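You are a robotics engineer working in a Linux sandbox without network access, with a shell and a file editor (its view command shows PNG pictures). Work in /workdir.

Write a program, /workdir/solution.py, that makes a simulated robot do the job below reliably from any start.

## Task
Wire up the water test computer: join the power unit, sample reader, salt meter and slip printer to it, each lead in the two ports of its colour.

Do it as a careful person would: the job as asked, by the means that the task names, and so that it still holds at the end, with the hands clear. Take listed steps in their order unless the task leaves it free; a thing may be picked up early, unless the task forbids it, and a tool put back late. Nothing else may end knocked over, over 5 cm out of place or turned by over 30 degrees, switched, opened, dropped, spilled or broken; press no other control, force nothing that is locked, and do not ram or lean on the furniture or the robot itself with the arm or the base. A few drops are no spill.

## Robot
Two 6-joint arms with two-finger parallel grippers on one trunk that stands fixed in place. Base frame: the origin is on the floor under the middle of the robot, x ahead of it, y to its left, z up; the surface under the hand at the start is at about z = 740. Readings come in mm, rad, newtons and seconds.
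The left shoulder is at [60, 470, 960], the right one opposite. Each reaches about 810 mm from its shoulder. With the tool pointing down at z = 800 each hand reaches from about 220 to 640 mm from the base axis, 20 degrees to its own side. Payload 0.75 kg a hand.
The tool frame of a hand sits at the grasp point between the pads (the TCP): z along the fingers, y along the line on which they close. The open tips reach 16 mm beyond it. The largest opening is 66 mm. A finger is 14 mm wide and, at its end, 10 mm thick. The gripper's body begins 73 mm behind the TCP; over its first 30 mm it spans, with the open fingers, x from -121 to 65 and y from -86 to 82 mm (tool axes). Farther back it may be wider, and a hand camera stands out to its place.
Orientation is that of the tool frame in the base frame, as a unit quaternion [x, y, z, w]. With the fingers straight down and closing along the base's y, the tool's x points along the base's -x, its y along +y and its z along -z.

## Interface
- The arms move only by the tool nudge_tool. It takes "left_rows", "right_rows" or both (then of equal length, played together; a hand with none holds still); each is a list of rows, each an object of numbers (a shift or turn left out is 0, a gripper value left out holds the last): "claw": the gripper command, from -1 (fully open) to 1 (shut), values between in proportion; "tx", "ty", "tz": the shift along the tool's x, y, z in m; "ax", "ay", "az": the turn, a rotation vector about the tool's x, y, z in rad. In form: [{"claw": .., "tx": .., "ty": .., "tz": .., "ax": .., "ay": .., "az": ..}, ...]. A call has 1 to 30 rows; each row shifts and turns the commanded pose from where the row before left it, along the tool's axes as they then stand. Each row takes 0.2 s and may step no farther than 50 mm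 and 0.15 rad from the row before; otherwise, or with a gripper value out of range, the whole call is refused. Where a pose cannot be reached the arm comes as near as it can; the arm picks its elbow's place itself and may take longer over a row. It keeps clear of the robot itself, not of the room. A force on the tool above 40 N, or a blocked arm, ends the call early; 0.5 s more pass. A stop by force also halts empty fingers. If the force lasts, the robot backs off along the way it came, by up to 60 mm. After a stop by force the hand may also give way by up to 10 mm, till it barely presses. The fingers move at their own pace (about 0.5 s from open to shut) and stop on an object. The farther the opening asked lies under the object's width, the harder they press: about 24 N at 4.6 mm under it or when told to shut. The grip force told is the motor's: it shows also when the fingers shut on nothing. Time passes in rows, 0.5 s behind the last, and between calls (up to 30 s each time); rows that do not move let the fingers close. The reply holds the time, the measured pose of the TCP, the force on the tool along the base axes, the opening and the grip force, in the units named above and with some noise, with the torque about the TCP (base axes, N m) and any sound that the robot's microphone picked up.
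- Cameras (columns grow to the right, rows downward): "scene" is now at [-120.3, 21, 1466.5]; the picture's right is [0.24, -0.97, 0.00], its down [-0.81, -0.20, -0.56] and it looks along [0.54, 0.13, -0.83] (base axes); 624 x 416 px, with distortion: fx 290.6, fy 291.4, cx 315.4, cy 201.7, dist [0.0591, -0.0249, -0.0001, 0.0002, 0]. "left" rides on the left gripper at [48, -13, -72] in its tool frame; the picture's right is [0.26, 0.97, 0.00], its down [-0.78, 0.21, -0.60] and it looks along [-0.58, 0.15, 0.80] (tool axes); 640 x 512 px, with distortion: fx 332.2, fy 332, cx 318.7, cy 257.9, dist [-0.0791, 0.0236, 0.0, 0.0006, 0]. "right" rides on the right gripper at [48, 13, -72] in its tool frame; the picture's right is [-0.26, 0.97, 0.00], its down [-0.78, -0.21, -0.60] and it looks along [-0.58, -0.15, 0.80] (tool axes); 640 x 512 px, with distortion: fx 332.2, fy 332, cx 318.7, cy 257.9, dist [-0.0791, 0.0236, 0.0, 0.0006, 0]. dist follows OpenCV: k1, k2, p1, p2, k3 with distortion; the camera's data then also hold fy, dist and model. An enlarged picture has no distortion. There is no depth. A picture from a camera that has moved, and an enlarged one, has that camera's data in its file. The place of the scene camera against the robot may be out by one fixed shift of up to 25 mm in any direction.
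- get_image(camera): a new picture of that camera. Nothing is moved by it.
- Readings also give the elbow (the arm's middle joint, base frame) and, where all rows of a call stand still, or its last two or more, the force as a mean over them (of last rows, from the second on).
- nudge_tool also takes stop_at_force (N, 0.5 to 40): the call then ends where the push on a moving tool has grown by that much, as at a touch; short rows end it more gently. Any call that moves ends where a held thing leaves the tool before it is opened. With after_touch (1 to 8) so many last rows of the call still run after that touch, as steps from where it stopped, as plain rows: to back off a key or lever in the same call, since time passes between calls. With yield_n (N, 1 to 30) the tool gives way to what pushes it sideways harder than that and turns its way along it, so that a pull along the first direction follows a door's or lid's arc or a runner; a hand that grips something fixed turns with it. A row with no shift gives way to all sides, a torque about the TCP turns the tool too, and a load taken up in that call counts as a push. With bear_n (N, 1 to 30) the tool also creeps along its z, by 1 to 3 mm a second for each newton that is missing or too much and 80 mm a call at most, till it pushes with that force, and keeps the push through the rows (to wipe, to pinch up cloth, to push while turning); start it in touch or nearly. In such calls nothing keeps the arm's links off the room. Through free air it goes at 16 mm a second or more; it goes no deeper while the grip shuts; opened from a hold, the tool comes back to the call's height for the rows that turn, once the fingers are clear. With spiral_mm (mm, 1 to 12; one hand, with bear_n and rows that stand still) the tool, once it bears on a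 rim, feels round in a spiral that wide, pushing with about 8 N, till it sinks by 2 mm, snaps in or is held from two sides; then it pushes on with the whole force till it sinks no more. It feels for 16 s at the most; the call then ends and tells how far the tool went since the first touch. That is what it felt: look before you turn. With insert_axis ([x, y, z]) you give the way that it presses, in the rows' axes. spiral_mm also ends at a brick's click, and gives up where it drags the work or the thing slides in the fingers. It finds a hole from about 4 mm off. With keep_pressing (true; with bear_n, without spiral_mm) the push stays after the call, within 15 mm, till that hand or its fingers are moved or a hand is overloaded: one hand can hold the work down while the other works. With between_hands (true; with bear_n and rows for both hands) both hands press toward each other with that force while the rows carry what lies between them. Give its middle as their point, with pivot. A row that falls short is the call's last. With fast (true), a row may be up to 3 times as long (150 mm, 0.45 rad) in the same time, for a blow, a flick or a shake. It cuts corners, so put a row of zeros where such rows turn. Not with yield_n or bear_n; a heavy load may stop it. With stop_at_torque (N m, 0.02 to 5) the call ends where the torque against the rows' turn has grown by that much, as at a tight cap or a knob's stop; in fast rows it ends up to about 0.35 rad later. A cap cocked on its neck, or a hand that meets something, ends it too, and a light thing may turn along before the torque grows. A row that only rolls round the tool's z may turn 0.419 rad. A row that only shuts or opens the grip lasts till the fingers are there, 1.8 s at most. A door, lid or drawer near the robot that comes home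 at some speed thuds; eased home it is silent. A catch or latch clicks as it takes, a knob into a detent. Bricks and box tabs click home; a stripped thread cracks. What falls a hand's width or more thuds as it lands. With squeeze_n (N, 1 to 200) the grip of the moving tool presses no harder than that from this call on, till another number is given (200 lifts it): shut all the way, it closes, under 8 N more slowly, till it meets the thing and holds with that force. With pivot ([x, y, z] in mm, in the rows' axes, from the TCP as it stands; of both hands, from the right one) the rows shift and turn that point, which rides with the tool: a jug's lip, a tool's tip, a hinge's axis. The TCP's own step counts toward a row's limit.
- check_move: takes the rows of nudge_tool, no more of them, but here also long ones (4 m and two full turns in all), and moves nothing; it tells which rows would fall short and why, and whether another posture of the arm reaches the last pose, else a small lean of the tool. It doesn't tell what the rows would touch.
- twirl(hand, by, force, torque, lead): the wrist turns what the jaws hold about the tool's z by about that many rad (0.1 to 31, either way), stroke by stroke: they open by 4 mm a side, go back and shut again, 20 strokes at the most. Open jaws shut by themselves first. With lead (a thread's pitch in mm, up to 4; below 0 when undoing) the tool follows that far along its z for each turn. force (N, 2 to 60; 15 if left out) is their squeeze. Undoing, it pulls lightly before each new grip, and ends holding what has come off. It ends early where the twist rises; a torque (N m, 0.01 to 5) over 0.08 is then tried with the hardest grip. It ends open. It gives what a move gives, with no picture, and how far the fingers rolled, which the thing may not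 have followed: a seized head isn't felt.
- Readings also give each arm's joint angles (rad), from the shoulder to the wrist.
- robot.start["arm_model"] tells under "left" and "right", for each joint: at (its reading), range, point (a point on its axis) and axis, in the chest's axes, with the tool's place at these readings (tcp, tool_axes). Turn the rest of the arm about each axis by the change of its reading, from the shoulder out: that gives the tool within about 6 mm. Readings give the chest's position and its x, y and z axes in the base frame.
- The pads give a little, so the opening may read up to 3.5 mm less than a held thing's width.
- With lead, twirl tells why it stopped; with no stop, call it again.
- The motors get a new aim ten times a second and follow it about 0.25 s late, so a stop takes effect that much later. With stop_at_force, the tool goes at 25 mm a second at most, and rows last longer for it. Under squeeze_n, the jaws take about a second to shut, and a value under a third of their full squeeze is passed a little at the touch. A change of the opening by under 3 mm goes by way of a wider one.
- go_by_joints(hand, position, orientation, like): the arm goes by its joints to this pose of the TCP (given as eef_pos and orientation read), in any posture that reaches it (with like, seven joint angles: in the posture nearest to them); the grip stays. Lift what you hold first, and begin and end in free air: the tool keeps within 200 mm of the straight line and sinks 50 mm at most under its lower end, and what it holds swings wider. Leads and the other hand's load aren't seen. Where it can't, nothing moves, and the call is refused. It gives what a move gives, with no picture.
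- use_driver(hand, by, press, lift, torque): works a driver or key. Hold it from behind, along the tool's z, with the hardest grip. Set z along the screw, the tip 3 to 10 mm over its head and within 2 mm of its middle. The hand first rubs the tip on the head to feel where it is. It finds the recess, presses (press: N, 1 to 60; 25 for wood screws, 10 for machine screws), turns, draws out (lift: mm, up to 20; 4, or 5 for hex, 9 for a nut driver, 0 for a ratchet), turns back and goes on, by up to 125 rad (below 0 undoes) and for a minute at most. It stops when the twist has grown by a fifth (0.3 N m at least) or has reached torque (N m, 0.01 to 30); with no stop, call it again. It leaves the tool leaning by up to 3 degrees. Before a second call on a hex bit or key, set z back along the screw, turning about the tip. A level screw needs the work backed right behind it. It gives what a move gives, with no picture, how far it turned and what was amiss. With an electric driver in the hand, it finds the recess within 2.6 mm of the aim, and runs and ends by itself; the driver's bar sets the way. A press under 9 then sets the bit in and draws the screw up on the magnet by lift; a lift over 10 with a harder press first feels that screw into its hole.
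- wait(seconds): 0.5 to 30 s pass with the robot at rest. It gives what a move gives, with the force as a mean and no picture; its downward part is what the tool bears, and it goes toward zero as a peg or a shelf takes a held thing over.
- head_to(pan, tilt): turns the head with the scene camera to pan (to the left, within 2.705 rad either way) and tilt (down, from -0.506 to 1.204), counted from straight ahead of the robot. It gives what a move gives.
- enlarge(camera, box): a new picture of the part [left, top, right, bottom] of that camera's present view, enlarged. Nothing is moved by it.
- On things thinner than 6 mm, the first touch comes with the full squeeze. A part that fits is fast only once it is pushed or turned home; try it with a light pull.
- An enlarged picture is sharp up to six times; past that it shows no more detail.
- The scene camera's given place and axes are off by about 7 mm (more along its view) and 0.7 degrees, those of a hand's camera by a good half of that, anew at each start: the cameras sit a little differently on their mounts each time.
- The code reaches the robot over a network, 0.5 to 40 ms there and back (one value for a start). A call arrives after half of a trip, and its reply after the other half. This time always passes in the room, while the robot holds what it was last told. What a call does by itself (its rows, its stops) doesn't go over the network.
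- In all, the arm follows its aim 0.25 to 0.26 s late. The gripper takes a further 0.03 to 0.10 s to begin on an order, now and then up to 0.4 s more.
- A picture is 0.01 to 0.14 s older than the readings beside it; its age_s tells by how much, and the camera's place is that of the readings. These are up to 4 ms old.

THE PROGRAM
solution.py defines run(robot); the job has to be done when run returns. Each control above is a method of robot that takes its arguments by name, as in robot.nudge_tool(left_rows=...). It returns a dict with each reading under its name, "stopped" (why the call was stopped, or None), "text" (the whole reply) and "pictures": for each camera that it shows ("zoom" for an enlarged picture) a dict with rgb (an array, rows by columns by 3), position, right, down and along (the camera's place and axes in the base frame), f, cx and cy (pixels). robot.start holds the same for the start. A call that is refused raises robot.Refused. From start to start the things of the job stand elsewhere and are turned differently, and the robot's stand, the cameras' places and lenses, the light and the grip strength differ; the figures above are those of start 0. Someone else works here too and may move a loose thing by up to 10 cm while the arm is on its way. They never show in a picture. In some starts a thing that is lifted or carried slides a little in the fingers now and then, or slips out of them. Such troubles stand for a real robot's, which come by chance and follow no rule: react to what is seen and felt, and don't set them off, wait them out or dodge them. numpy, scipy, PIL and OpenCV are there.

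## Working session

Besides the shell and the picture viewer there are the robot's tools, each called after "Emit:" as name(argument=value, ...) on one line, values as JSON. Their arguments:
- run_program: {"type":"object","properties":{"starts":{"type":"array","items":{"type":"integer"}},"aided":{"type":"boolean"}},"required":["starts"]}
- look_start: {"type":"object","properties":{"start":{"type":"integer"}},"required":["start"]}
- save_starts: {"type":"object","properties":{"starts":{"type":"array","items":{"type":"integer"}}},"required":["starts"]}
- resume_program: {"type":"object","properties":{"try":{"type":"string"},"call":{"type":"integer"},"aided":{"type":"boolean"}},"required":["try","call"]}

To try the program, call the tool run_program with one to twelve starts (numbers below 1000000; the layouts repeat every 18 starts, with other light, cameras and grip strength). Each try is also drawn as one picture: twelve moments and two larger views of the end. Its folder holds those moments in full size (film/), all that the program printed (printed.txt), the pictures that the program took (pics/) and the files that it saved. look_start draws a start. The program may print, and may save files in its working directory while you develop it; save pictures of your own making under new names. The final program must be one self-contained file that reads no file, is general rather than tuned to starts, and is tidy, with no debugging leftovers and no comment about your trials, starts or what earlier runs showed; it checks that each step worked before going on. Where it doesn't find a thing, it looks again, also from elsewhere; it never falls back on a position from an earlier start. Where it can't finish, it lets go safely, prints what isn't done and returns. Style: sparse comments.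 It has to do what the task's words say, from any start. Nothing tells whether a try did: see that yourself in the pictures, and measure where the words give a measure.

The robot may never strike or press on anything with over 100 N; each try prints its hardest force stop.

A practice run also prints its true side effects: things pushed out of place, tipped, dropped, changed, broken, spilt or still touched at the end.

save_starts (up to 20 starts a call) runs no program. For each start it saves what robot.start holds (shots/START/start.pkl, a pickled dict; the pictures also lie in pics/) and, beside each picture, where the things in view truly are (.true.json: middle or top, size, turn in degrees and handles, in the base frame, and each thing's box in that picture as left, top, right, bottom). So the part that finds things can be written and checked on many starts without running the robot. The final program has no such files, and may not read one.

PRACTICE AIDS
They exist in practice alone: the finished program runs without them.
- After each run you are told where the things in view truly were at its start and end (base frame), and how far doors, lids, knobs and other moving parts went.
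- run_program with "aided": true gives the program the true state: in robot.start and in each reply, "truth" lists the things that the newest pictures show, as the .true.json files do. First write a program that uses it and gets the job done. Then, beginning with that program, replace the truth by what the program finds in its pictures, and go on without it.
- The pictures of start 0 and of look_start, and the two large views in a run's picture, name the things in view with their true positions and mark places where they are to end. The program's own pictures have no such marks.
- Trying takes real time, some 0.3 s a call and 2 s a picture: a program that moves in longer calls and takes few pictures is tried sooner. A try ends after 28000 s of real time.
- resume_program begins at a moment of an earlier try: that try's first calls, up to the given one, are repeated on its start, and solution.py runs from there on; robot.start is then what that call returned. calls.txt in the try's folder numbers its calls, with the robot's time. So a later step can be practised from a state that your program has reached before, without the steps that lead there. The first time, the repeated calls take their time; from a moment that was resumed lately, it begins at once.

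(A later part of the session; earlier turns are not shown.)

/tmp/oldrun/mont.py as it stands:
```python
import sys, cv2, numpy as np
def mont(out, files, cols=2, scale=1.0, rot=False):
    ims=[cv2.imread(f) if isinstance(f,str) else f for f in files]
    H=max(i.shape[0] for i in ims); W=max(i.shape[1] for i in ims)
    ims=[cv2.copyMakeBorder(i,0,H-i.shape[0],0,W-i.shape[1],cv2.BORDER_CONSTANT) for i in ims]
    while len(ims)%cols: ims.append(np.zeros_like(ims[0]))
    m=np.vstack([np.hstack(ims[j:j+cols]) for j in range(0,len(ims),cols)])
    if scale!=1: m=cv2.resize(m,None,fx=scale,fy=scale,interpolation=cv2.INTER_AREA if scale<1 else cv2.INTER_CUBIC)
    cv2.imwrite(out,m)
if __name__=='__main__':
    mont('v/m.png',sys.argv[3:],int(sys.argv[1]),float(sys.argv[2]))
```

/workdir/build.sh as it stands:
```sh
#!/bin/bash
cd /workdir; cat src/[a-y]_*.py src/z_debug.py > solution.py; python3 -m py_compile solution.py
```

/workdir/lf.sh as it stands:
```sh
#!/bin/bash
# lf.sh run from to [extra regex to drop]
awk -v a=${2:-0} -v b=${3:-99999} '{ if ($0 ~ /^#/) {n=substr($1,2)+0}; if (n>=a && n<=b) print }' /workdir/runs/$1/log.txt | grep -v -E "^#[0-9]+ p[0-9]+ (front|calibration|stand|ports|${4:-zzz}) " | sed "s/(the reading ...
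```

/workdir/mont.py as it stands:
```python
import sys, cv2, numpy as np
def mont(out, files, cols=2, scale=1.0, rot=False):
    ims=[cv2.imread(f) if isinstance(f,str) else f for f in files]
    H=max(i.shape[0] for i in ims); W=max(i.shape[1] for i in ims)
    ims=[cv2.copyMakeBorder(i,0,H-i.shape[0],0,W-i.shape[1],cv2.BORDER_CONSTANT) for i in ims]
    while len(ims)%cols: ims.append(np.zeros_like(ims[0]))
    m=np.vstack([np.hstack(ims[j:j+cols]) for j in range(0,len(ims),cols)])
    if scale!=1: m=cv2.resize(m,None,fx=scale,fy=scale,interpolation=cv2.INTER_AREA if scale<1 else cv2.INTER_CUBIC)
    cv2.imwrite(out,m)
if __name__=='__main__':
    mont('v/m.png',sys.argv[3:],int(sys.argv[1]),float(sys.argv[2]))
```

Emit:
run_program(starts=[1,2,8,13])

```text
start 1: the program ran to its end; ended at 433 s after 306 calls; force stops 0; side effects: none; picture: runs/043_start1/film.png
truly, at the start (base frame, mm): blue lead middle [264.0, 435.0, 743.0]; blue plug middle [396.0, 491.0, 747.0], turned -100.0 degrees; blue plug middle [370.0, 339.0, 747.0], turned -100.0 degrees; black lead middle [285.0, 63.0, 744.0]; black plug middle [391.0, 155.0, 747.0], turned -82.0 degrees; black plug middle [418.0, 4.0, 747.0], turned -82.0 degrees; yellow lead middle [256.0, 14.0, 743.0]; yellow plug middle [397.0, 51.0, 747.0], turned -107.0 degrees; yellow plug middle [349.0, -96.0, 747.0], turned -108.0 degrees; red lead middle [287.0, -207.0, 743.0]; red plug middle [415.0, -139.0, 747.0], turned -94.0 degrees; red plug middle [403.0, -293.0, 747.0], turned -94.0 degrees; sample reader middle [549.0, 330.0, 791.0], turned -91.0 degrees; test computer middle [546.0, 98.0, 877.0], turned -91.0 degrees; salt meter middle [551.0, -127.0, 780.0], turned -94.0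 degrees; power unit middle [536.0, 469.0, 783.0], turned -93.0 degrees
truly, at the end (base frame, mm): blue lead middle [276.0, 359.0, 751.0]; blue plug middle [458.0, 331.0, 780.0], turned -91.0 degrees; blue plug middle [196.0, 219.0, 747.0], turned -177.0 degrees; black lead middle [285.0, 64.0, 744.0]; black plug middle [391.0, 155.0, 747.0], turned -82.0 degrees; black plug middle [418.0, 4.0, 747.0], turned -82.0 degrees; yellow lead middle [252.0, 31.0, 743.0]; yellow plug middle [397.0, 51.0, 747.0], turned -107.0 degrees; yellow plug middle [348.0, -18.0, 747.0], turned -81.0 degrees; red lead middle [323.0, -86.0, 749.0]; red plug middle [420.0, -72.0, 747.0], turned -115.0 degrees; red plug middle [463.0, -121.0, 780.0], turned -94.0 degrees; power unit middle [536.0, 469.0, 783.0], turned -93.0 degrees; sample reader middle [549.0, 330.0, 791.0], turned -91.0 degrees; slip printer middle [533.0, -280.0, 805.0], turned -96.0 degrees; reagent tablet box middle [300.0, 790.0, 748.0], turned 7.0 degrees
Not done: no plug is surely home in the black port of the power unit, the black port of the computer, the blue port of the computer, the red port of the computer, the yellow port of the slip printer, the yellow port of the computer.

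start 2: the program ran to its end; ended at 485 s after 326 calls; force stops 0; side effects: none; picture: runs/043_start2/film.png
truly, at the start (base frame, mm): blue lead middle [210.0, 312.0, 743.0]; blue plug middle [324.0, 399.0, 747.0], turned -85.0 degrees; blue plug middle [336.0, 246.0, 747.0], turned -85.0 degrees; black lead middle [239.0, 22.0, 744.0]; black plug middle [367.0, 87.0, 747.0], turned -96.0 degrees; black plug middle [351.0, -66.0, 747.0], turned -95.0 degrees; yellow lead middle [255.0, -72.0, 743.0]; yellow plug middle [388.0, -16.0, 747.0], turned -99.0 degrees; yellow plug middle [363.0, -168.0, 747.0], turned -99.0 degrees; red lead middle [249.0, -307.0, 743.0]; red plug middle [370.0, -227.0, 747.0], turned -89.0 degrees; red plug middle [373.0, -381.0, 747.0], turned -89.0 degrees; salt meter middle [528.0, -221.0, 780.0], turned -93.0 degrees; test computer middle [552.0, 9.0, 877.0], turned -90.0 degrees; sample reader middle [543.0, 245.0, 791.0], turned -87.0 degrees; slip printer middle [536.0, -376.0, 805.0], turned -95.0 degrees
truly, at the end (base frame, mm): blue lead middle [318.0, 225.0, 749.0]; blue plug middle [449.0, 243.0, 778.0], turned -93.0 degrees; blue plug middle [418.0, 208.0, 747.0], turned -67.0 degrees; black lead middle [239.0, 22.0, 744.0]; black plug middle [367.0, 87.0, 747.0], turned -96.0 degrees; black plug middle [351.0, -66.0, 747.0], turned -95.0 degrees; yellow lead middle [254.0, -75.0, 743.0]; yellow plug middle [388.0, -16.0, 747.0], turned -99.0 degrees; yellow plug middle [359.0, -181.0, 747.0], turned -103.0 degrees; red lead middle [344.0, -148.0, 778.0]; red plug middle [355.0, -153.0, 752.0], turned 109.0 degrees; red plug middle [440.0, -217.0, 780.0], turned -93.0 degrees; reagent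 tablet box middle [300.0, 690.0, 748.0], turned 7.0 degrees; power unit middle [534.0, 417.0, 783.0], turned -81.0 degrees; slip printer middle [536.0, -376.0, 805.0], turned -95.0 degrees; sample reader middle [543.0, 245.0, 791.0], turned -87.0 degrees
truly, parts that move: white mailer right inner wall turns from 90 (shut) to 0 (open) degrees: 0 at the start, 0 to 0 on the way, 0 at the end
Not done: no plug is surely home in the black port of the power unit, the black port of the computer, the blue port of the computer, the red port of the computer, the yellow port of the slip printer, the yellow port of the computer.

start 8: the program ran to its end; ended at 403 s after 297 calls; force stops 0; side effects: none; picture: runs/043_start8/film.png
truly, at the start (base frame, mm): blue lead middle [206.0, 247.0, 743.0]; blue plug middle [334.0, 309.0, 747.0], turned -97.0 degrees; blue plug middle [316.0, 156.0, 747.0], turned -97.0 degrees; black lead middle [285.0, 191.0, 743.0]; black plug middle [428.0, 194.0, 747.0], turned -121.0 degrees; black plug middle [348.0, 62.0, 747.0], turned -121.0 degrees; yellow lead middle [244.0, -139.0, 743.0]; yellow plug middle [341.0, -31.0, 747.0], turned -74.0 degrees; yellow plug middle [382.0, -180.0, 747.0], turned -74.0 degrees; red lead middle [171.0, -227.0, 741.0]; red plug middle [289.0, -142.0, 748.0], turned -87.0 degrees; red plug middle [297.0, -296.0, 747.0], turned -87.0 degrees; salt meter middle [529.0, -227.0, 780.0], turned -88.0 degrees; test computer middle [548.0, -1.0, 877.0], turned -88.0 degrees; slip printer middle [549.0, -381.0, 805.0], turned -84.0 degrees; sample reader middle [555.0, 238.0, 791.0], turned -90.0 degrees
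truly, at the end (base frame, mm): blue lead middle [273.0, 256.0, 752.0]; blue plug middle [464.0, 238.0, 780.0], turned -90.0 degrees; blue plug middle [196.0, 117.0, 749.0], turned -166.0 degrees; black lead middle [264.0, 199.0, 743.0]; black plug middle [428.0, 194.0, 747.0], turned -121.0 degrees; black plug middle [286.0, 66.0, 747.0], turned -120.0 degrees; yellow lead middle [237.0, -137.0, 743.0]; yellow plug middle [341.0, -31.0, 747.0], turned -74.0 degrees; yellow plug middle [363.0, -162.0, 747.0], turned -66.0 degrees; red lead middle [296.0, -210.0, 755.0]; red plug middle [386.0, -200.0, 748.0], turned -117.0 degrees; red plug middle [442.0, -230.0, 780.0], turned -88.0 degrees; reagent tablet box middle [300.0, 690.0, 748.0], turned 7.0 degrees; power unit middle [541.0, 415.0, 783.0], turned -69.0 degrees; slip printer middle [549.0, -381.0, 805.0], turned -84.0 degrees; salt meter middle [530.0, -227.0, 780.0], turned -88.0 degrees
truly, parts that move: white mailer right inner wall turns from 90 (shut) to 0 (open) degrees: 0 at the start, 0 to 0 on the way, 0 at the end
Not done: no plug is surely home in the black port of the computer, the black port of the power unit, the blue port of the computer, the red port of the computer, the yellow port of the slip printer, the yellow port of the computer.

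start 13: the program ran to its end; ended at 460 s after 345 calls; force stops 0; side effects: none; picture: runs/043_start13/film.png
truly, at the start (base frame, mm): blue lead middle [249.0, 338.0, 743.0]; blue plug middle [368.0, 417.0, 747.0], turned -89.0 degrees; blue plug middle [370.0, 263.0, 747.0], turned -89.0 degrees; black lead middle [252.0, 119.0, 744.0]; black plug middle [402.0, 142.0, 747.0], turned -113.0 degrees; black plug middle [326.0, 7.0, 747.0], turned -112.0 degrees; yellow lead middle [237.0, 53.0, 743.0]; yellow plug middle [379.0, 81.0, 747.0], turned -110.0 degrees; yellow plug middle [324.0, -63.0, 747.0], turned -111.0 degrees; red lead middle [280.0, -157.0, 743.0]; red plug middle [420.0, -119.0, 747.0], turned -107.0 degrees; red plug middle [375.0, -266.0, 747.0], turned -107.0 degrees; test computer middle [551.0, 6.0, 877.0], turned -89.0 degrees; sample reader middle [541.0, 237.0, 791.0], turned -91.0 degrees; salt meter middle [547.0, -206.0, 780.0], turned -90.0 degrees; power unit middle [550.0, 399.0, 783.0], turned -93.0 degrees
truly, at the end (base frame, mm): blue lead middle [298.0, 290.0, 751.0]; blue plug middle [448.0, 238.0, 780.0], turned -92.0 degrees; blue plug middle [313.0, 237.0, 753.0], turned 160.0 degrees; black lead middle [264.0, 159.0, 744.0]; black plug middle [389.0, 161.0, 747.0], turned -131.0 degrees; black plug middle [325.0, 9.0, 747.0], turned -134.0 degrees; yellow lead middle [239.0, 53.0, 743.0]; yellow plug middle [382.0, 80.0, 747.0], turned -110.0 degrees; yellow plug middle [324.0, -63.0, 747.0], turned -111.0 degrees; red lead middle [273.0, -228.0, 750.0]; red plug middle [204.0, -81.0, 747.0], turned -11.0 degrees; red plug middle [460.0, -209.0, 780.0], turned -89.0 degrees;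 reagent tablet box middle [300.0, 690.0, 748.0], turned 7.0 degrees; slip printer middle [555.0, -376.0, 805.0], turned -90.0 degrees; power unit middle [550.0, 399.0, 783.0], turned -93.0 degrees; sample reader middle [541.0, 237.0, 791.0], turned -91.0 degrees
truly, parts that move: white mailer right inner wall turns from 90 (shut) to 0 (open) degrees: 0 at the start, 0 to 0 on the way, 0 at the end
Not done: no plug is surely home in the black port of the power unit, the black port of the computer, the blue port of the computer, the red port of the computer, the yellow port of the slip printer, the yellow port of the computer.
```

```bash
cd /workdir && ./build.sh; for s in 1 2 8 13; do echo "== $s"; grep -h "TEST\|DRAG\|drag\|Trouble\|!!\|BACK OUT\|check \|loose red ((0.[0-9]*, <[12]" runs/043_start$s/log.txt | grep -v "snap\|loose" | sed 's/the \([a-z]*\) port of the/\1/' | cut -c1-140 | head -44; done
```

```text
== 1
#106 p18 TEST bring red <425 -156 747 y-21> <243 -30 747 y66> 297.97 [0.0 1.0 0.2]
#138 p24 TEST trouble the fingers did not close cleanly on the red plug
#144 p24 TEST bring blue <383 316 747 y26> <243 204 747 y-84> 119.18 [0.0 1.0 -0.2]
#191 p32 TEST before blue <209 213 747 y-84> False
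#192 p32 DRAG blue computer <209 213 747 y-84> left 0.00 [-4.2 0.0 -9.1] [70.0 0.0 0.0]
#199 p34 drag [0.1 0.5 4.9] [-3.4 11.8 25.9]
#200 p34 dragged [68.8 0.7 -1.7] [-9.8 6.5 3.9]
#215 p38 TEST after blue <213 213 747 y-87>
#228 p42 TEST bring red <404 -112 747 y-39> <452 -95 747 y0> 0.00 [0.0 1.0 0.0]
#265 p50 TEST before red <448 -90 747 y-18> True
#266 p50 DRAG red computer <448 -90 747 y-18> right 0.00 [0.0 0.0 -10.0] [-60.0 0.0 0.0]
#273 p52 drag [1.1 1.0 2.1] [-9.5 -9.6 4.0]
#274 p52 dragged [-58.7 -0.9 -1.8] [12.1 14.0 -6.5]
#289 p56 TEST after red <432 -90 747 y-27>
#302 p60 TEST trouble min() iterable argument is empty
== 2
#107 p19 TEST bring red <379 -237 747 y-36> <243 -121 747 y70> 9.25 [0.0 1.0 0.2]
#137 p21 TEST before red <253 -139 747 y56> True
#138 p21 DRAG red computer <253 -139 747 y56> right 0.30 [0.0 0.0 -10.0] [70.0 0.0 0.0]
#145 p23 drag [0.5 0.8 6.6] [1.2 1.2 21.4]
#146 p23 dragged [68.0 -1.1 0.9] [-9.2 -10.5 3.0]
#155 p24 TEST after red <311 -134 747 y-6>
#158 p24 TEST bring blue <340 225 747 y26> <243 117 747 y-86> 7.86 [0.0 1.0 -0.2]
#196 p30 check left hand would fall short: row 3 (row 3: the arm would meet the robot's body; short by 26.0 mm and 0.0 rad; another posture 
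#196 p30 TEST before blue <200 87 747 y-72> False
#197 p30 DRAG blue computer <200 87 747 y-72> left 0.00 [-4.2 0.0 -9.1] [70.0 0.0 0.0]
#204 p32 drag [0.1 1.9 3.1] [-3.0 5.0 9.7]
#205 p32 dragged [71.5 -0.2 -0.9] [-9.0 8.8 3.2]
#210 p32 TEST after blue <245 113 747 y-66>
#213 p32 TEST bring red <311 -134 747 y-6> <426 -186 747 y0> 0.00 [0.0 1.0 0.0]
#286 p46 TEST trouble the fingers did not close cleanly on the red plug
#292 p46 TEST bring blue <245 113 747 y-66> <432 182 747 y0> 346.86 [0.0 1.0 -0.2]
#310 p48 TEST before blue <429 191 747 y18> True
#311 p48 DRAG blue computer <429 191 747 y18> left 0.00 [3.4 0.0 -9.4] [-60.0 0.0 0.0]
#318 p50 drag [-0.5 -0.5 2.3] [-2.6 1.6 8.7]
#319 p50 dragged [-57.9 0.6 2.2] [7.6 -8.3 -7.2]
#324 p50 TEST after blue <422 193 747 y23>
== 8
#120 p18 TEST bring red <274 -136 747 y0> <243 -112 747 y87> 6.02 [0.0 1.0 0.2]
#157 p24 TEST before red <202 -85 747 y69> True
#158 p24 DRAG red computer <202 -85 747 y69> right 0.00 [-2.6 0.0 -9.7] [70.0 0.0 0.0]
#165 p26 drag [-1.0 -0.3 0.7] [1.1 1.5 4.8]
#166 p26 drag [-0.6 -0.3 3.2] [4.2 5.1 14.8]
#167 p26 dragged [69.1 -1.9 -0.2] [-9.6 -12.0 2.8]
#172 p26 TEST after red <241 -102 747 y59>
#175 p26 TEST bring blue <303 154 747 y0> <243 128 747 y-71> 6.00 [0.0 1.0 -0.2]
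#211 p32 TEST trouble 'NoneType' object is not subscriptable
#226 p36 TEST bring red <241 -102 747 y59> <401 -177 747 y0> 10.40 [0.0 1.0 0.0]
#255 p42 TEST before red <404 -185 747 y-15> True
#256 p42 DRAG red computer <404 -185 747 y-15> right 0.00 [0.0 0.0 -10.0] [-60.0 0.0 0.0]
#263 p44 drag [0.2 0.7 1.4] [2.5 2.8 7.2]
#264 p44 drag [1.5 1.4 3.1] [-10.8 -7.1 8.9]
#265 p44 dragged [-58.7 -0.2 -0.1] [9.4 8.0 -6.1]
#280 p48 TEST after red <371 -193 747 y-27>
#293 p52 TEST trouble min() iterable argument is empty
== 13
#103 p18 TEST bring red <401 -99 747 y-18> <243 -76 747 y87> 14.14 [0.0 1.0 0.0]
#139 p24 TEST trouble 'NoneType' object is not subscriptable
#154 p28 TEST bring blue <357 272 747 y36> <243 141 747 y-80> 117.81 [0.0 1.0 -0.2]
#211 p40 check left hand would fall short: row 9, 10, 11 (row 9: joint 4, 6 at its end (1 is at the shoulder); short by 70.0 mm and 0.454 ra
#212 p40 check left hand would fall short: row 8, 9, 10, 11 (row 8: the arm can't take that pose from this posture; short by 4.0 mm and 0.01
#213 p40 TEST before blue <236 193 747 y-108> True
#214 p40 DRAG blue computer <236 193 747 y-108> left 0.62 [0.0 0.0 -10.0] [70.0 0.0 0.0]
#221 p42 drag [1.5 -1.8 1.0] [1.0 -1.8 6.1]
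#222 p42 drag [1.8 -1.3 0.6] [1.5 0.1 9.8]
#223 p42 drag [2.3 -1.7 3.8] [-1.2 4.3 18.7]
#224 p42 dragged [70.2 -2.1 -0.6] [-9.0 9.2 3.3]
#239 p46 TEST after blue <238 196 747 y-111>
#265 p54 TEST bring blue <238 196 747 y-111> <414 206 747 y0> 7.84 [0.0 1.0 0.0]
#340 p68 TEST trouble the fingers did not close cleanly on the blue plug
```

```bash
cd /workdir && grep -h "loose blue" runs/043_start8/log.txt | tail -4 | cut -c1-140; grep -h "loose red" runs/043_start13/log.txt | tail -3 | cut -c1-140; python3 mont.py 4 0.6 runs/043_start8/dbg/0{29,30,31,32}.jpg runs/043_start13/dbg/0{21,22,23,24}.jpg; W=130 ./lf.sh 043_start1 106 138 | grep "grip\|TO"; W=130 ./lf.sh 043_start2 213 286 | grep "grip\|TO";  W=130 ./lf.sh 043_start13 265 340 | grep "grip\|TO"
```

```text
#226 p36 loose blue ()
#254 p42 loose blue ()
#280 p48 loose blue ()
#293 p52 loose blue ((0.53, <443 -155 747 y86>))
#239 p46 loose red ()
#252 p50 loose red ()
#265 p54 loose red ()
#114 p20 grip -23.00 0 17.00
#114 p20 TOW
#125 p22 grip -21.00 0 0.10
#135 p24 grip -13.00 0 0.10
#220 p34 grip -3.00 0 13.90
#220 p34 TOPPLE
#231 p36 grip -17.00 0 13.90
#231 p36 TOW
#241 p38 grip -3.00 0 14.00
#241 p38 TOPPLE
#251 p40 grip -3.00 0 13.90
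#251 p40 TOPPLE
#261 p42 grip -3.00 0 13.90
#261 p42 TOPPLE
#271 p44 grip -3.00 0 13.90
#271 p44 TOPPLE
#282 p46 grip -3.00 0 13.40
#282 p46 TOPPLE
#273 p56 grip -21.00 0 14.00
#273 p56 TOW
#284 p58 grip -19.00 0 13.90
#284 p58 TOW
#295 p60 grip -3.00 0 14.00
#295 p60 TOPPLE
#305 p62 grip -3.00 0 14.00
#305 p62 TOPPLE
#315 p64 grip -3.00 0 13.90
#315 p64 TOPPLE
#326 p66 grip -3.00 0 14.10
#326 p66 TOPPLE
#336 p68 grip -3.00 0 14.20
#336 p68 TOPPLE
```

View /workdir/v/m.png

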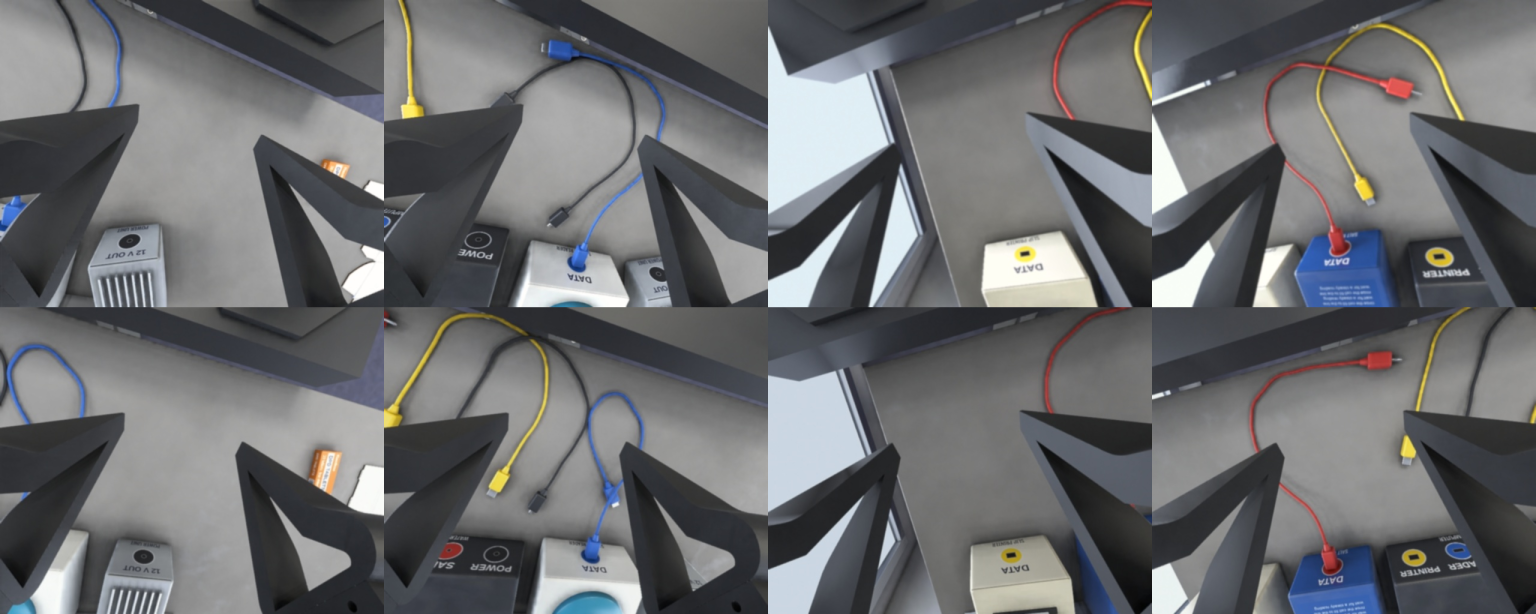

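```bash
cd /workdir; wc -l src/*.py; cat src/d_bench.py
```

```text
  124 src/a_geom.py
  514 src/b_vision.py
  232 src/c_arm.py
  243 src/d_bench.py
  448 src/e_hands.py
  310 src/f_job.py
   92 src/z_debug.py
 1963 total


LEAD, SIDE_ROOM, PENNED = 440.0, 55.0, 40.0
# How far before the devices a plug still lies safely on the table.
DEEPEST = 225.0


class Port:
    def __init__(self, colour, place):
        self.colour, self.place = colour, place
        self.on_computer = self.filled = False
        self.failures = self.waits = 0
        # Spots where its plug was laid down to be gripped anew.
        self.relays = []
        self.plug = self.insertion = None
        self.last_plug = place

    def __str__(self):
        return f"the {self.colour} port of the {'computer' if self.on_computer else DEVICES[self.colour]}"


class Bench:
    """What the cameras show of ports and leads, in the scene camera's frame."""

    def __init__(self, robot, arms):
        self.robot, self.arms = robot, arms
        self.ports, self.views, self.loose = [], [], {}
        # What the hand cameras saw from close by: (colour, pose, whether a plug lay there).
        self.sightings = []

    def ports_of(self, colour):
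        return sorted((p for p in self.ports if p.colour == colour), key=lambda p: p.place[1, 3])

    def depth(self, points):
        """How far behind the devices' faces these points lie."""
        xs, ys = np.transpose([p.place[:2, 3] for p in self.ports])
        return points[..., 0] - xs[np.argmin(np.abs(points[..., 1:2] - ys), -1)]

    def on_table(self, points):
        ys, depth = [p.place[1, 3] for p in self.ports], self.depth(points)
        return (depth < -18) & (depth > -360) & (points[..., 1] > min(ys) - 170) & (points[..., 1] < max(ys) + 200)

    def intrusion(self, ports, points):
        """By how many mm a plug lying at these points is in the way of leads in these ports."""
        worst = np.full(points.shape[:-1], -SIDE_ROOM)
        for colour in {p.colour for p in ports}:
            ends = np.array([p.place[:2, 3] for p in ports if p.colour == colour])
            (x, y), half = ends.mean(0), np.ptp(ends[:, 1]) / 2
            aside = np.abs(points[..., 1] - y)
            # A lead that is in at both ends hangs as half an ellipse.
            bow = (2 * LEAD / np.pi - half) * np.sqrt(np.maximum(1 - (aside / (half + 45)) ** 2, 0)) * (half > 0)
            worst = np.maximum(worst, np.minimum(half + SIDE_ROOM - aside, 85 + np.maximum(bow, 80) - x + points[..., 0]))
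        return worst

    def hemming(self, point):
        """By how many mm a plug lying there is within the reach of finished leads."""
        return self.intrusion([port for port in self.ports if all(p.filled for p in self.ports_of(port.colour))], point)

    def crowding(self, tools):
        """How close the hand comes to table, devices and seated plugs in these tool poses."""
        body = apply(tools, HAND)
        room = body[..., 2] - TABLE - 12
        for port in self.ports:
            x, y = np.moveaxis(body[..., :2] - port.place[:2, 3], -1, 0)
            half, top = (50, COMPUTER_TOP) if port.on_computer else (80, DEVICE_TOP[port.colour])
            top = np.where(port.on_computer & (x > 95), 1020, np.minimum(top, 845 + x))
            room = np.where((np.abs(y) < half) & (x > -10), np.minimum(room, body[..., 2] - top), room)
            if port.filled:
                room = np.where((np.abs(y) < 32) & (x > -55), np.minimum(room, body[..., 2] - 785), room)
        return excess((15 - room.min(1)) / 5) + excess((self.depth(apply(tools, fingers(30))).max(1) + 8) / 2.5)

    def scene_views(self, x, ys=(390, 30, -330), half=(84, 56)):
        for arm in self.arms:
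            arm.park()
        middles = self.scene.project([[x, y, TABLE] for y in ys])
        boxes = np.clip(np.hstack([middles - half, middles + half]), 0, np.tile(self.scene.size, 2))
        return [View(self.robot.enlarge(camera="scene", box=[int(v) for v in box])["pictures"]["zoom"]) for box in boxes]

    def hand_views(self, stands):
        """Views from above the table's near side, from each (sideways offset, tilt) of each arm."""
        views = []
        for arm in self.arms:
            for y, tilt in stands:
                arm.move(pose((285, y * arm.sign, 935)) @ hand_axes(0, tilt), pace=45, opening=66)
                views.append(arm.look(arm.tool[:3, 3], 500))
                views[-1].camera = inv(arm.frame) @ views[-1].camera
                views[-1].hide_plate(30)
            arm.park()
        return views

    def find_ports(self):
        found, views = {}, []
        for attempt in range(4):
            if attempt < 3:
                self.robot.head_to(pan=0.03 + 0.05 * attempt, tilt=0.95 - 0.04 * attempt)
                self.scene = View(self.robot.get_image(camera="scene")["pictures"]["scene"])
                views += self.scene_views(520) if attempt == 0 else self.scene_views(540, range(-450, 600, 200), (60, 40))
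            else:
                views += self.hand_views(((400, 0), (200, 0)))
            found = {c: distinct([f for view in views for f in search_ports(view, c) if f[0] > 0.85], 70) for c in COLOURS}
            if all(len(pair) >= 2 for pair in found.values()):
                break
        self.ports = [Port(c, place) for c, pair in found.items() if len(pair) >= 2 for _, place in pair[:2]]
        if not self.ports:
            raise Trouble("no pair of ports was found")
        middle = np.median([p.place[1, 3] for p in self.ports])
        for colour in {p.colour for p in self.ports}:
            min(self.ports_of(colour), key=lambda p: abs(p.place[1, 3] - middle)).on_computer = True
        self.set_lanes()
        note("ports", [p.place for p in self.ports])

    def set_lanes(self):
        for arm in self.arms:
            arm.front = min(p.place[0, 3] for p in self.ports) + arm.frame[0, 3]

    def check_ports(self):
        """Follows ports that have moved, and notices plugs that have come out."""
        for colour in COLOURS:
            free = distinct([f for view in self.views for f in search_ports(view, colour)], 30)
            for port in self.ports_of(colour):
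                score, place = max((f for f in free if distance(f[1], port.place) < 125), key=lambda f: f[0], default=(0, None))
                if port.filled and score > 0.96: note("filled port scores", str(port), score)
                if score > 1.1:
                    if port.filled: note("CAME OUT", str(port))
                    port.filled = False
                    if distance(place, port.place) > 6:
                        note("PORT MOVED", str(port), place)
                        port.place = pose(place[:3, 3], port.place[:3, :3])

    def find_plugs(self, views, colour):
        seated = [p.place[:3, 3] for p in self.ports_of(colour) if p.filled]
        allowed = lambda p: self.on_table(p) and all(np.linalg.norm(p - end) < 560 for end in seated)
        astray = lambda plug: max(min(distance(plug, p.place) for p in self.ports_of(colour)) - 300, 0) / 1000
        found = distinct([(score - astray(plug), plug) for view in views for score, plug in search_plugs(view, colour, allowed)], 28)
        for seen_colour, seen, there in self.sightings:
            for k, (score, plug) in enumerate(found):
                if seen_colour == colour and distance(seen, plug) < 20:
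                    found[k] = (max(score, 0.75), seen) if there else (score - 0.2, plug)
        return sorted(found, key=lambda f: -f[0])

    def verify(self, colour, plug):
        """Has a hand camera look at what may be a plug."""
        self.sightings.append((colour, plug, False))
        view = self.view_of(plug[:3, 3], 110)
        view.hide_plate(30)
        found = search_plugs(view, colour, lambda p: np.linalg.norm(p - plug[:3, 3]) < 55)
        note("verify", colour, plug, found[:2])
        if found and found[0][0] > 0.52:
            self.sightings[-1] = colour, pose(plug[:3, 3], found[0][1][:3, :3]), True

    def survey(self):
        """Looks the bench over; where plugs are missing, the hands look too."""
        self.views = self.scene_views(np.median([p.place[0, 3] for p in self.ports]) - 105)
        for view in self.views:
            view.hide_plate(-12)
        self.check_ports()
        self.set_lanes()
        extra = []
        for colour in COLOURS:
            wanted = sum(not p.filled for p in self.ports_of(colour))
            found = self.find_plugs(self.views, colour) if wanted else []
            for score, plug in found[:wanted + 1]:
                known = any(c == colour and distance(seen, plug) < 20 for c, seen, _ in self.sightings)
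                if score <= 0.7 and not known and sum(s > 0.7 for s, _ in found) < wanted:
                    self.verify(colour, plug)
                    found = self.find_plugs(self.views, colour)
            if sum(score > 0.7 for score, _ in found) < wanted:
                extra = extra or self.hand_views(((400, -25), (140, -25)))
                found = self.find_plugs(self.views + extra, colour)
            if wanted: note("loose", colour, found[:3])
            self.loose[colour] = [plug for score, plug in found[:wanted] if score > 0.5]

    def strain(self, arm, tools):
        """How awkward these tool poses are; beyond AWKWARD they are not to be tried."""
        tools = np.reshape(tools, (-1, 4, 4))
        return arm.strain(arm.frame @ tools) + self.crowding(tools)

    def view_of(self, point, radius=500):
        """A hand camera's view that has this point of the table clear of the fingers and of the plate."""
        stands = []
        for arm, yaw, tilt, away in itertools.product(self.arms, range(-60, 61, 20), range(-55, -14, 10), (220, 260, 300)):
            axes = hand_axes(yaw, tilt)
            tool = pose(point - apply(axes @ arm.mount, away * unit(np.array([0, -0.42, 1])))) @ axes
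            x, _, z = (tool @ arm.mount)[:3, 3]
            nearest = x - (x - PLATE_FRONT) * (z - TABLE) / (z - PLATE_UNDERSIDE)
            cost = 3 * self.strain(arm, tool)[0] + excess((nearest + 70 - point[0]) / 15) + (300 - away) / 40 + abs(yaw) / 60
            stands.append((cost, arm, arm.frame @ tool))
        stands.sort(key=lambda stand: stand[0])
        for cost, arm, tool in stands[:10]:
            if arm.can_follow([tool]):
                note("stand", point, cost, arm.side, tool, np.degrees(np.arcsin(np.hypot(*tool[:2, 2]))))
                arm.move(tool, pace=45, opening=66)
                view = arm.look(apply(arm.frame, point), radius)
                view.camera = inv(arm.frame) @ view.camera
                arm.park()
                return view
        raise Trouble("no hand camera reaches over the leads")

    def crossings(self, pair, plugs, plausible):
        """The upper colour at each crossing of two leads behind these plugs, the nearest to the plugs first."""
        bright, dark = sorted(pair, key=lambda colour: colour == "black")
        middle, best = np.mean([plug[:3, 3] for plug in plugs], 0), []
        for back in (170, 90):
            view = self.view_of(np.mean([apply(plug, [-back, 0, 0]) for plug in plugs], 0))
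            gaps = search_gaps(view, bright, dark, self.on_table)
            found = [(dark, gap) for gap in gaps]
            found += [(bright, place) for place in search_crossings(view, bright, dark, self.on_table)
                      if all(np.linalg.norm(place - gap) > 35 for gap in gaps)]
            note("crossings", found)
            if found and plausible(len(found)):
                best = found
                break
            best = best or found
        return [upper for upper, place in sorted(best, key=lambda f: np.linalg.norm(f[1] - middle))]

    def lead_maps(self):
        """Where each colour lies on the table. Pins, shadows and the plate's edge also look black, and are left out."""
        seen = {c: np.max([table_map(view, view.likeness(c)) for view in self.views], 0) > 0.6 for c in COLOURS}
        black = seen.pop("black") & (map_distance(np.any(list(seen.values()), 0)) > 10)
        return dict(seen, black=np.where(MAP[..., 0] < PLATE_FRONT + 85, ndimage.binary_opening(black, np.ones((3, 1))), black))

    def clear_spots(self, plug, colour):
        """Poses at which this plug could be laid down, how much is in the way at each, and over how much it would be swept."""
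        seen = self.lead_maps()
        x, y, _ = np.moveaxis(apply(inv(plug), MAP), -1, 0)
        own = seen.pop(colour) & ((np.abs(y) > 40 - 0.25 * x) | (x > 40))
        back = np.median([p.place[0, 3] for p in self.ports]) - MAP[..., 0]
        taken = np.any([own, *seen.values()], 0) & self.on_table(MAP) & (back < DEEPEST + 45)
        room = map_distance(taken)
        room_at = lambda points: sample_at(room, (points[..., 1::-1] - MAP[0, 0, 1::-1]) / MAP_STEP)
        in_reach = (back < DEEPEST) & (MAP[..., 0] + min(arm.frame[0, 3] for arm in self.arms) > PLATE_FRONT + 48)
        places = MAP[::8, ::12][in_reach[::8, ::12]] * [1, 1, 0] + [0, 0, TABLE + BODY[2]]
        places = places[(self.depth(places) < -65) & self.on_table(places + [0, 120, 0]) & self.on_table(places - [0, 120, 0])]
        # Other leads that the plug, or its lead behind it, would be swept over.
        ways = np.stack([np.linspace(apply(plug, [-back, 0, 0]), places - [0.3 * back, 0, 0], 60) for back in (0, 50, 100)], 1)
        over = np.any((room_at(ways) < 4) & (np.linalg.norm(ways - ways[0], axis=-1) > 12), 0).sum(0)
        spots = np.tile([turn(z=yaw) for yaw in range(-90, 91, 18)], (len(places), 1, 1, 1))
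        spots[..., :3, 3] = places[:, None]
        over, spots = np.repeat(over, spots.shape[1]), spots.reshape(-1, 4, 4)
        along = apply(spots, np.array([[-16, 0, 0], [-4, 0, 0], [8, 0, 0], [24, -8, 0], [24, 8, 0]], float))
        others = [other for plugs in self.loose.values() for other in plugs if distance(other, plug) > 20]
        close = sum(excess((62 - distance(spots, other)) / 7) for other in others)
        return spots, excess((30 - room_at(along).min(1)) / 8) + close + (heading(spots) / 35) ** 2, over
```

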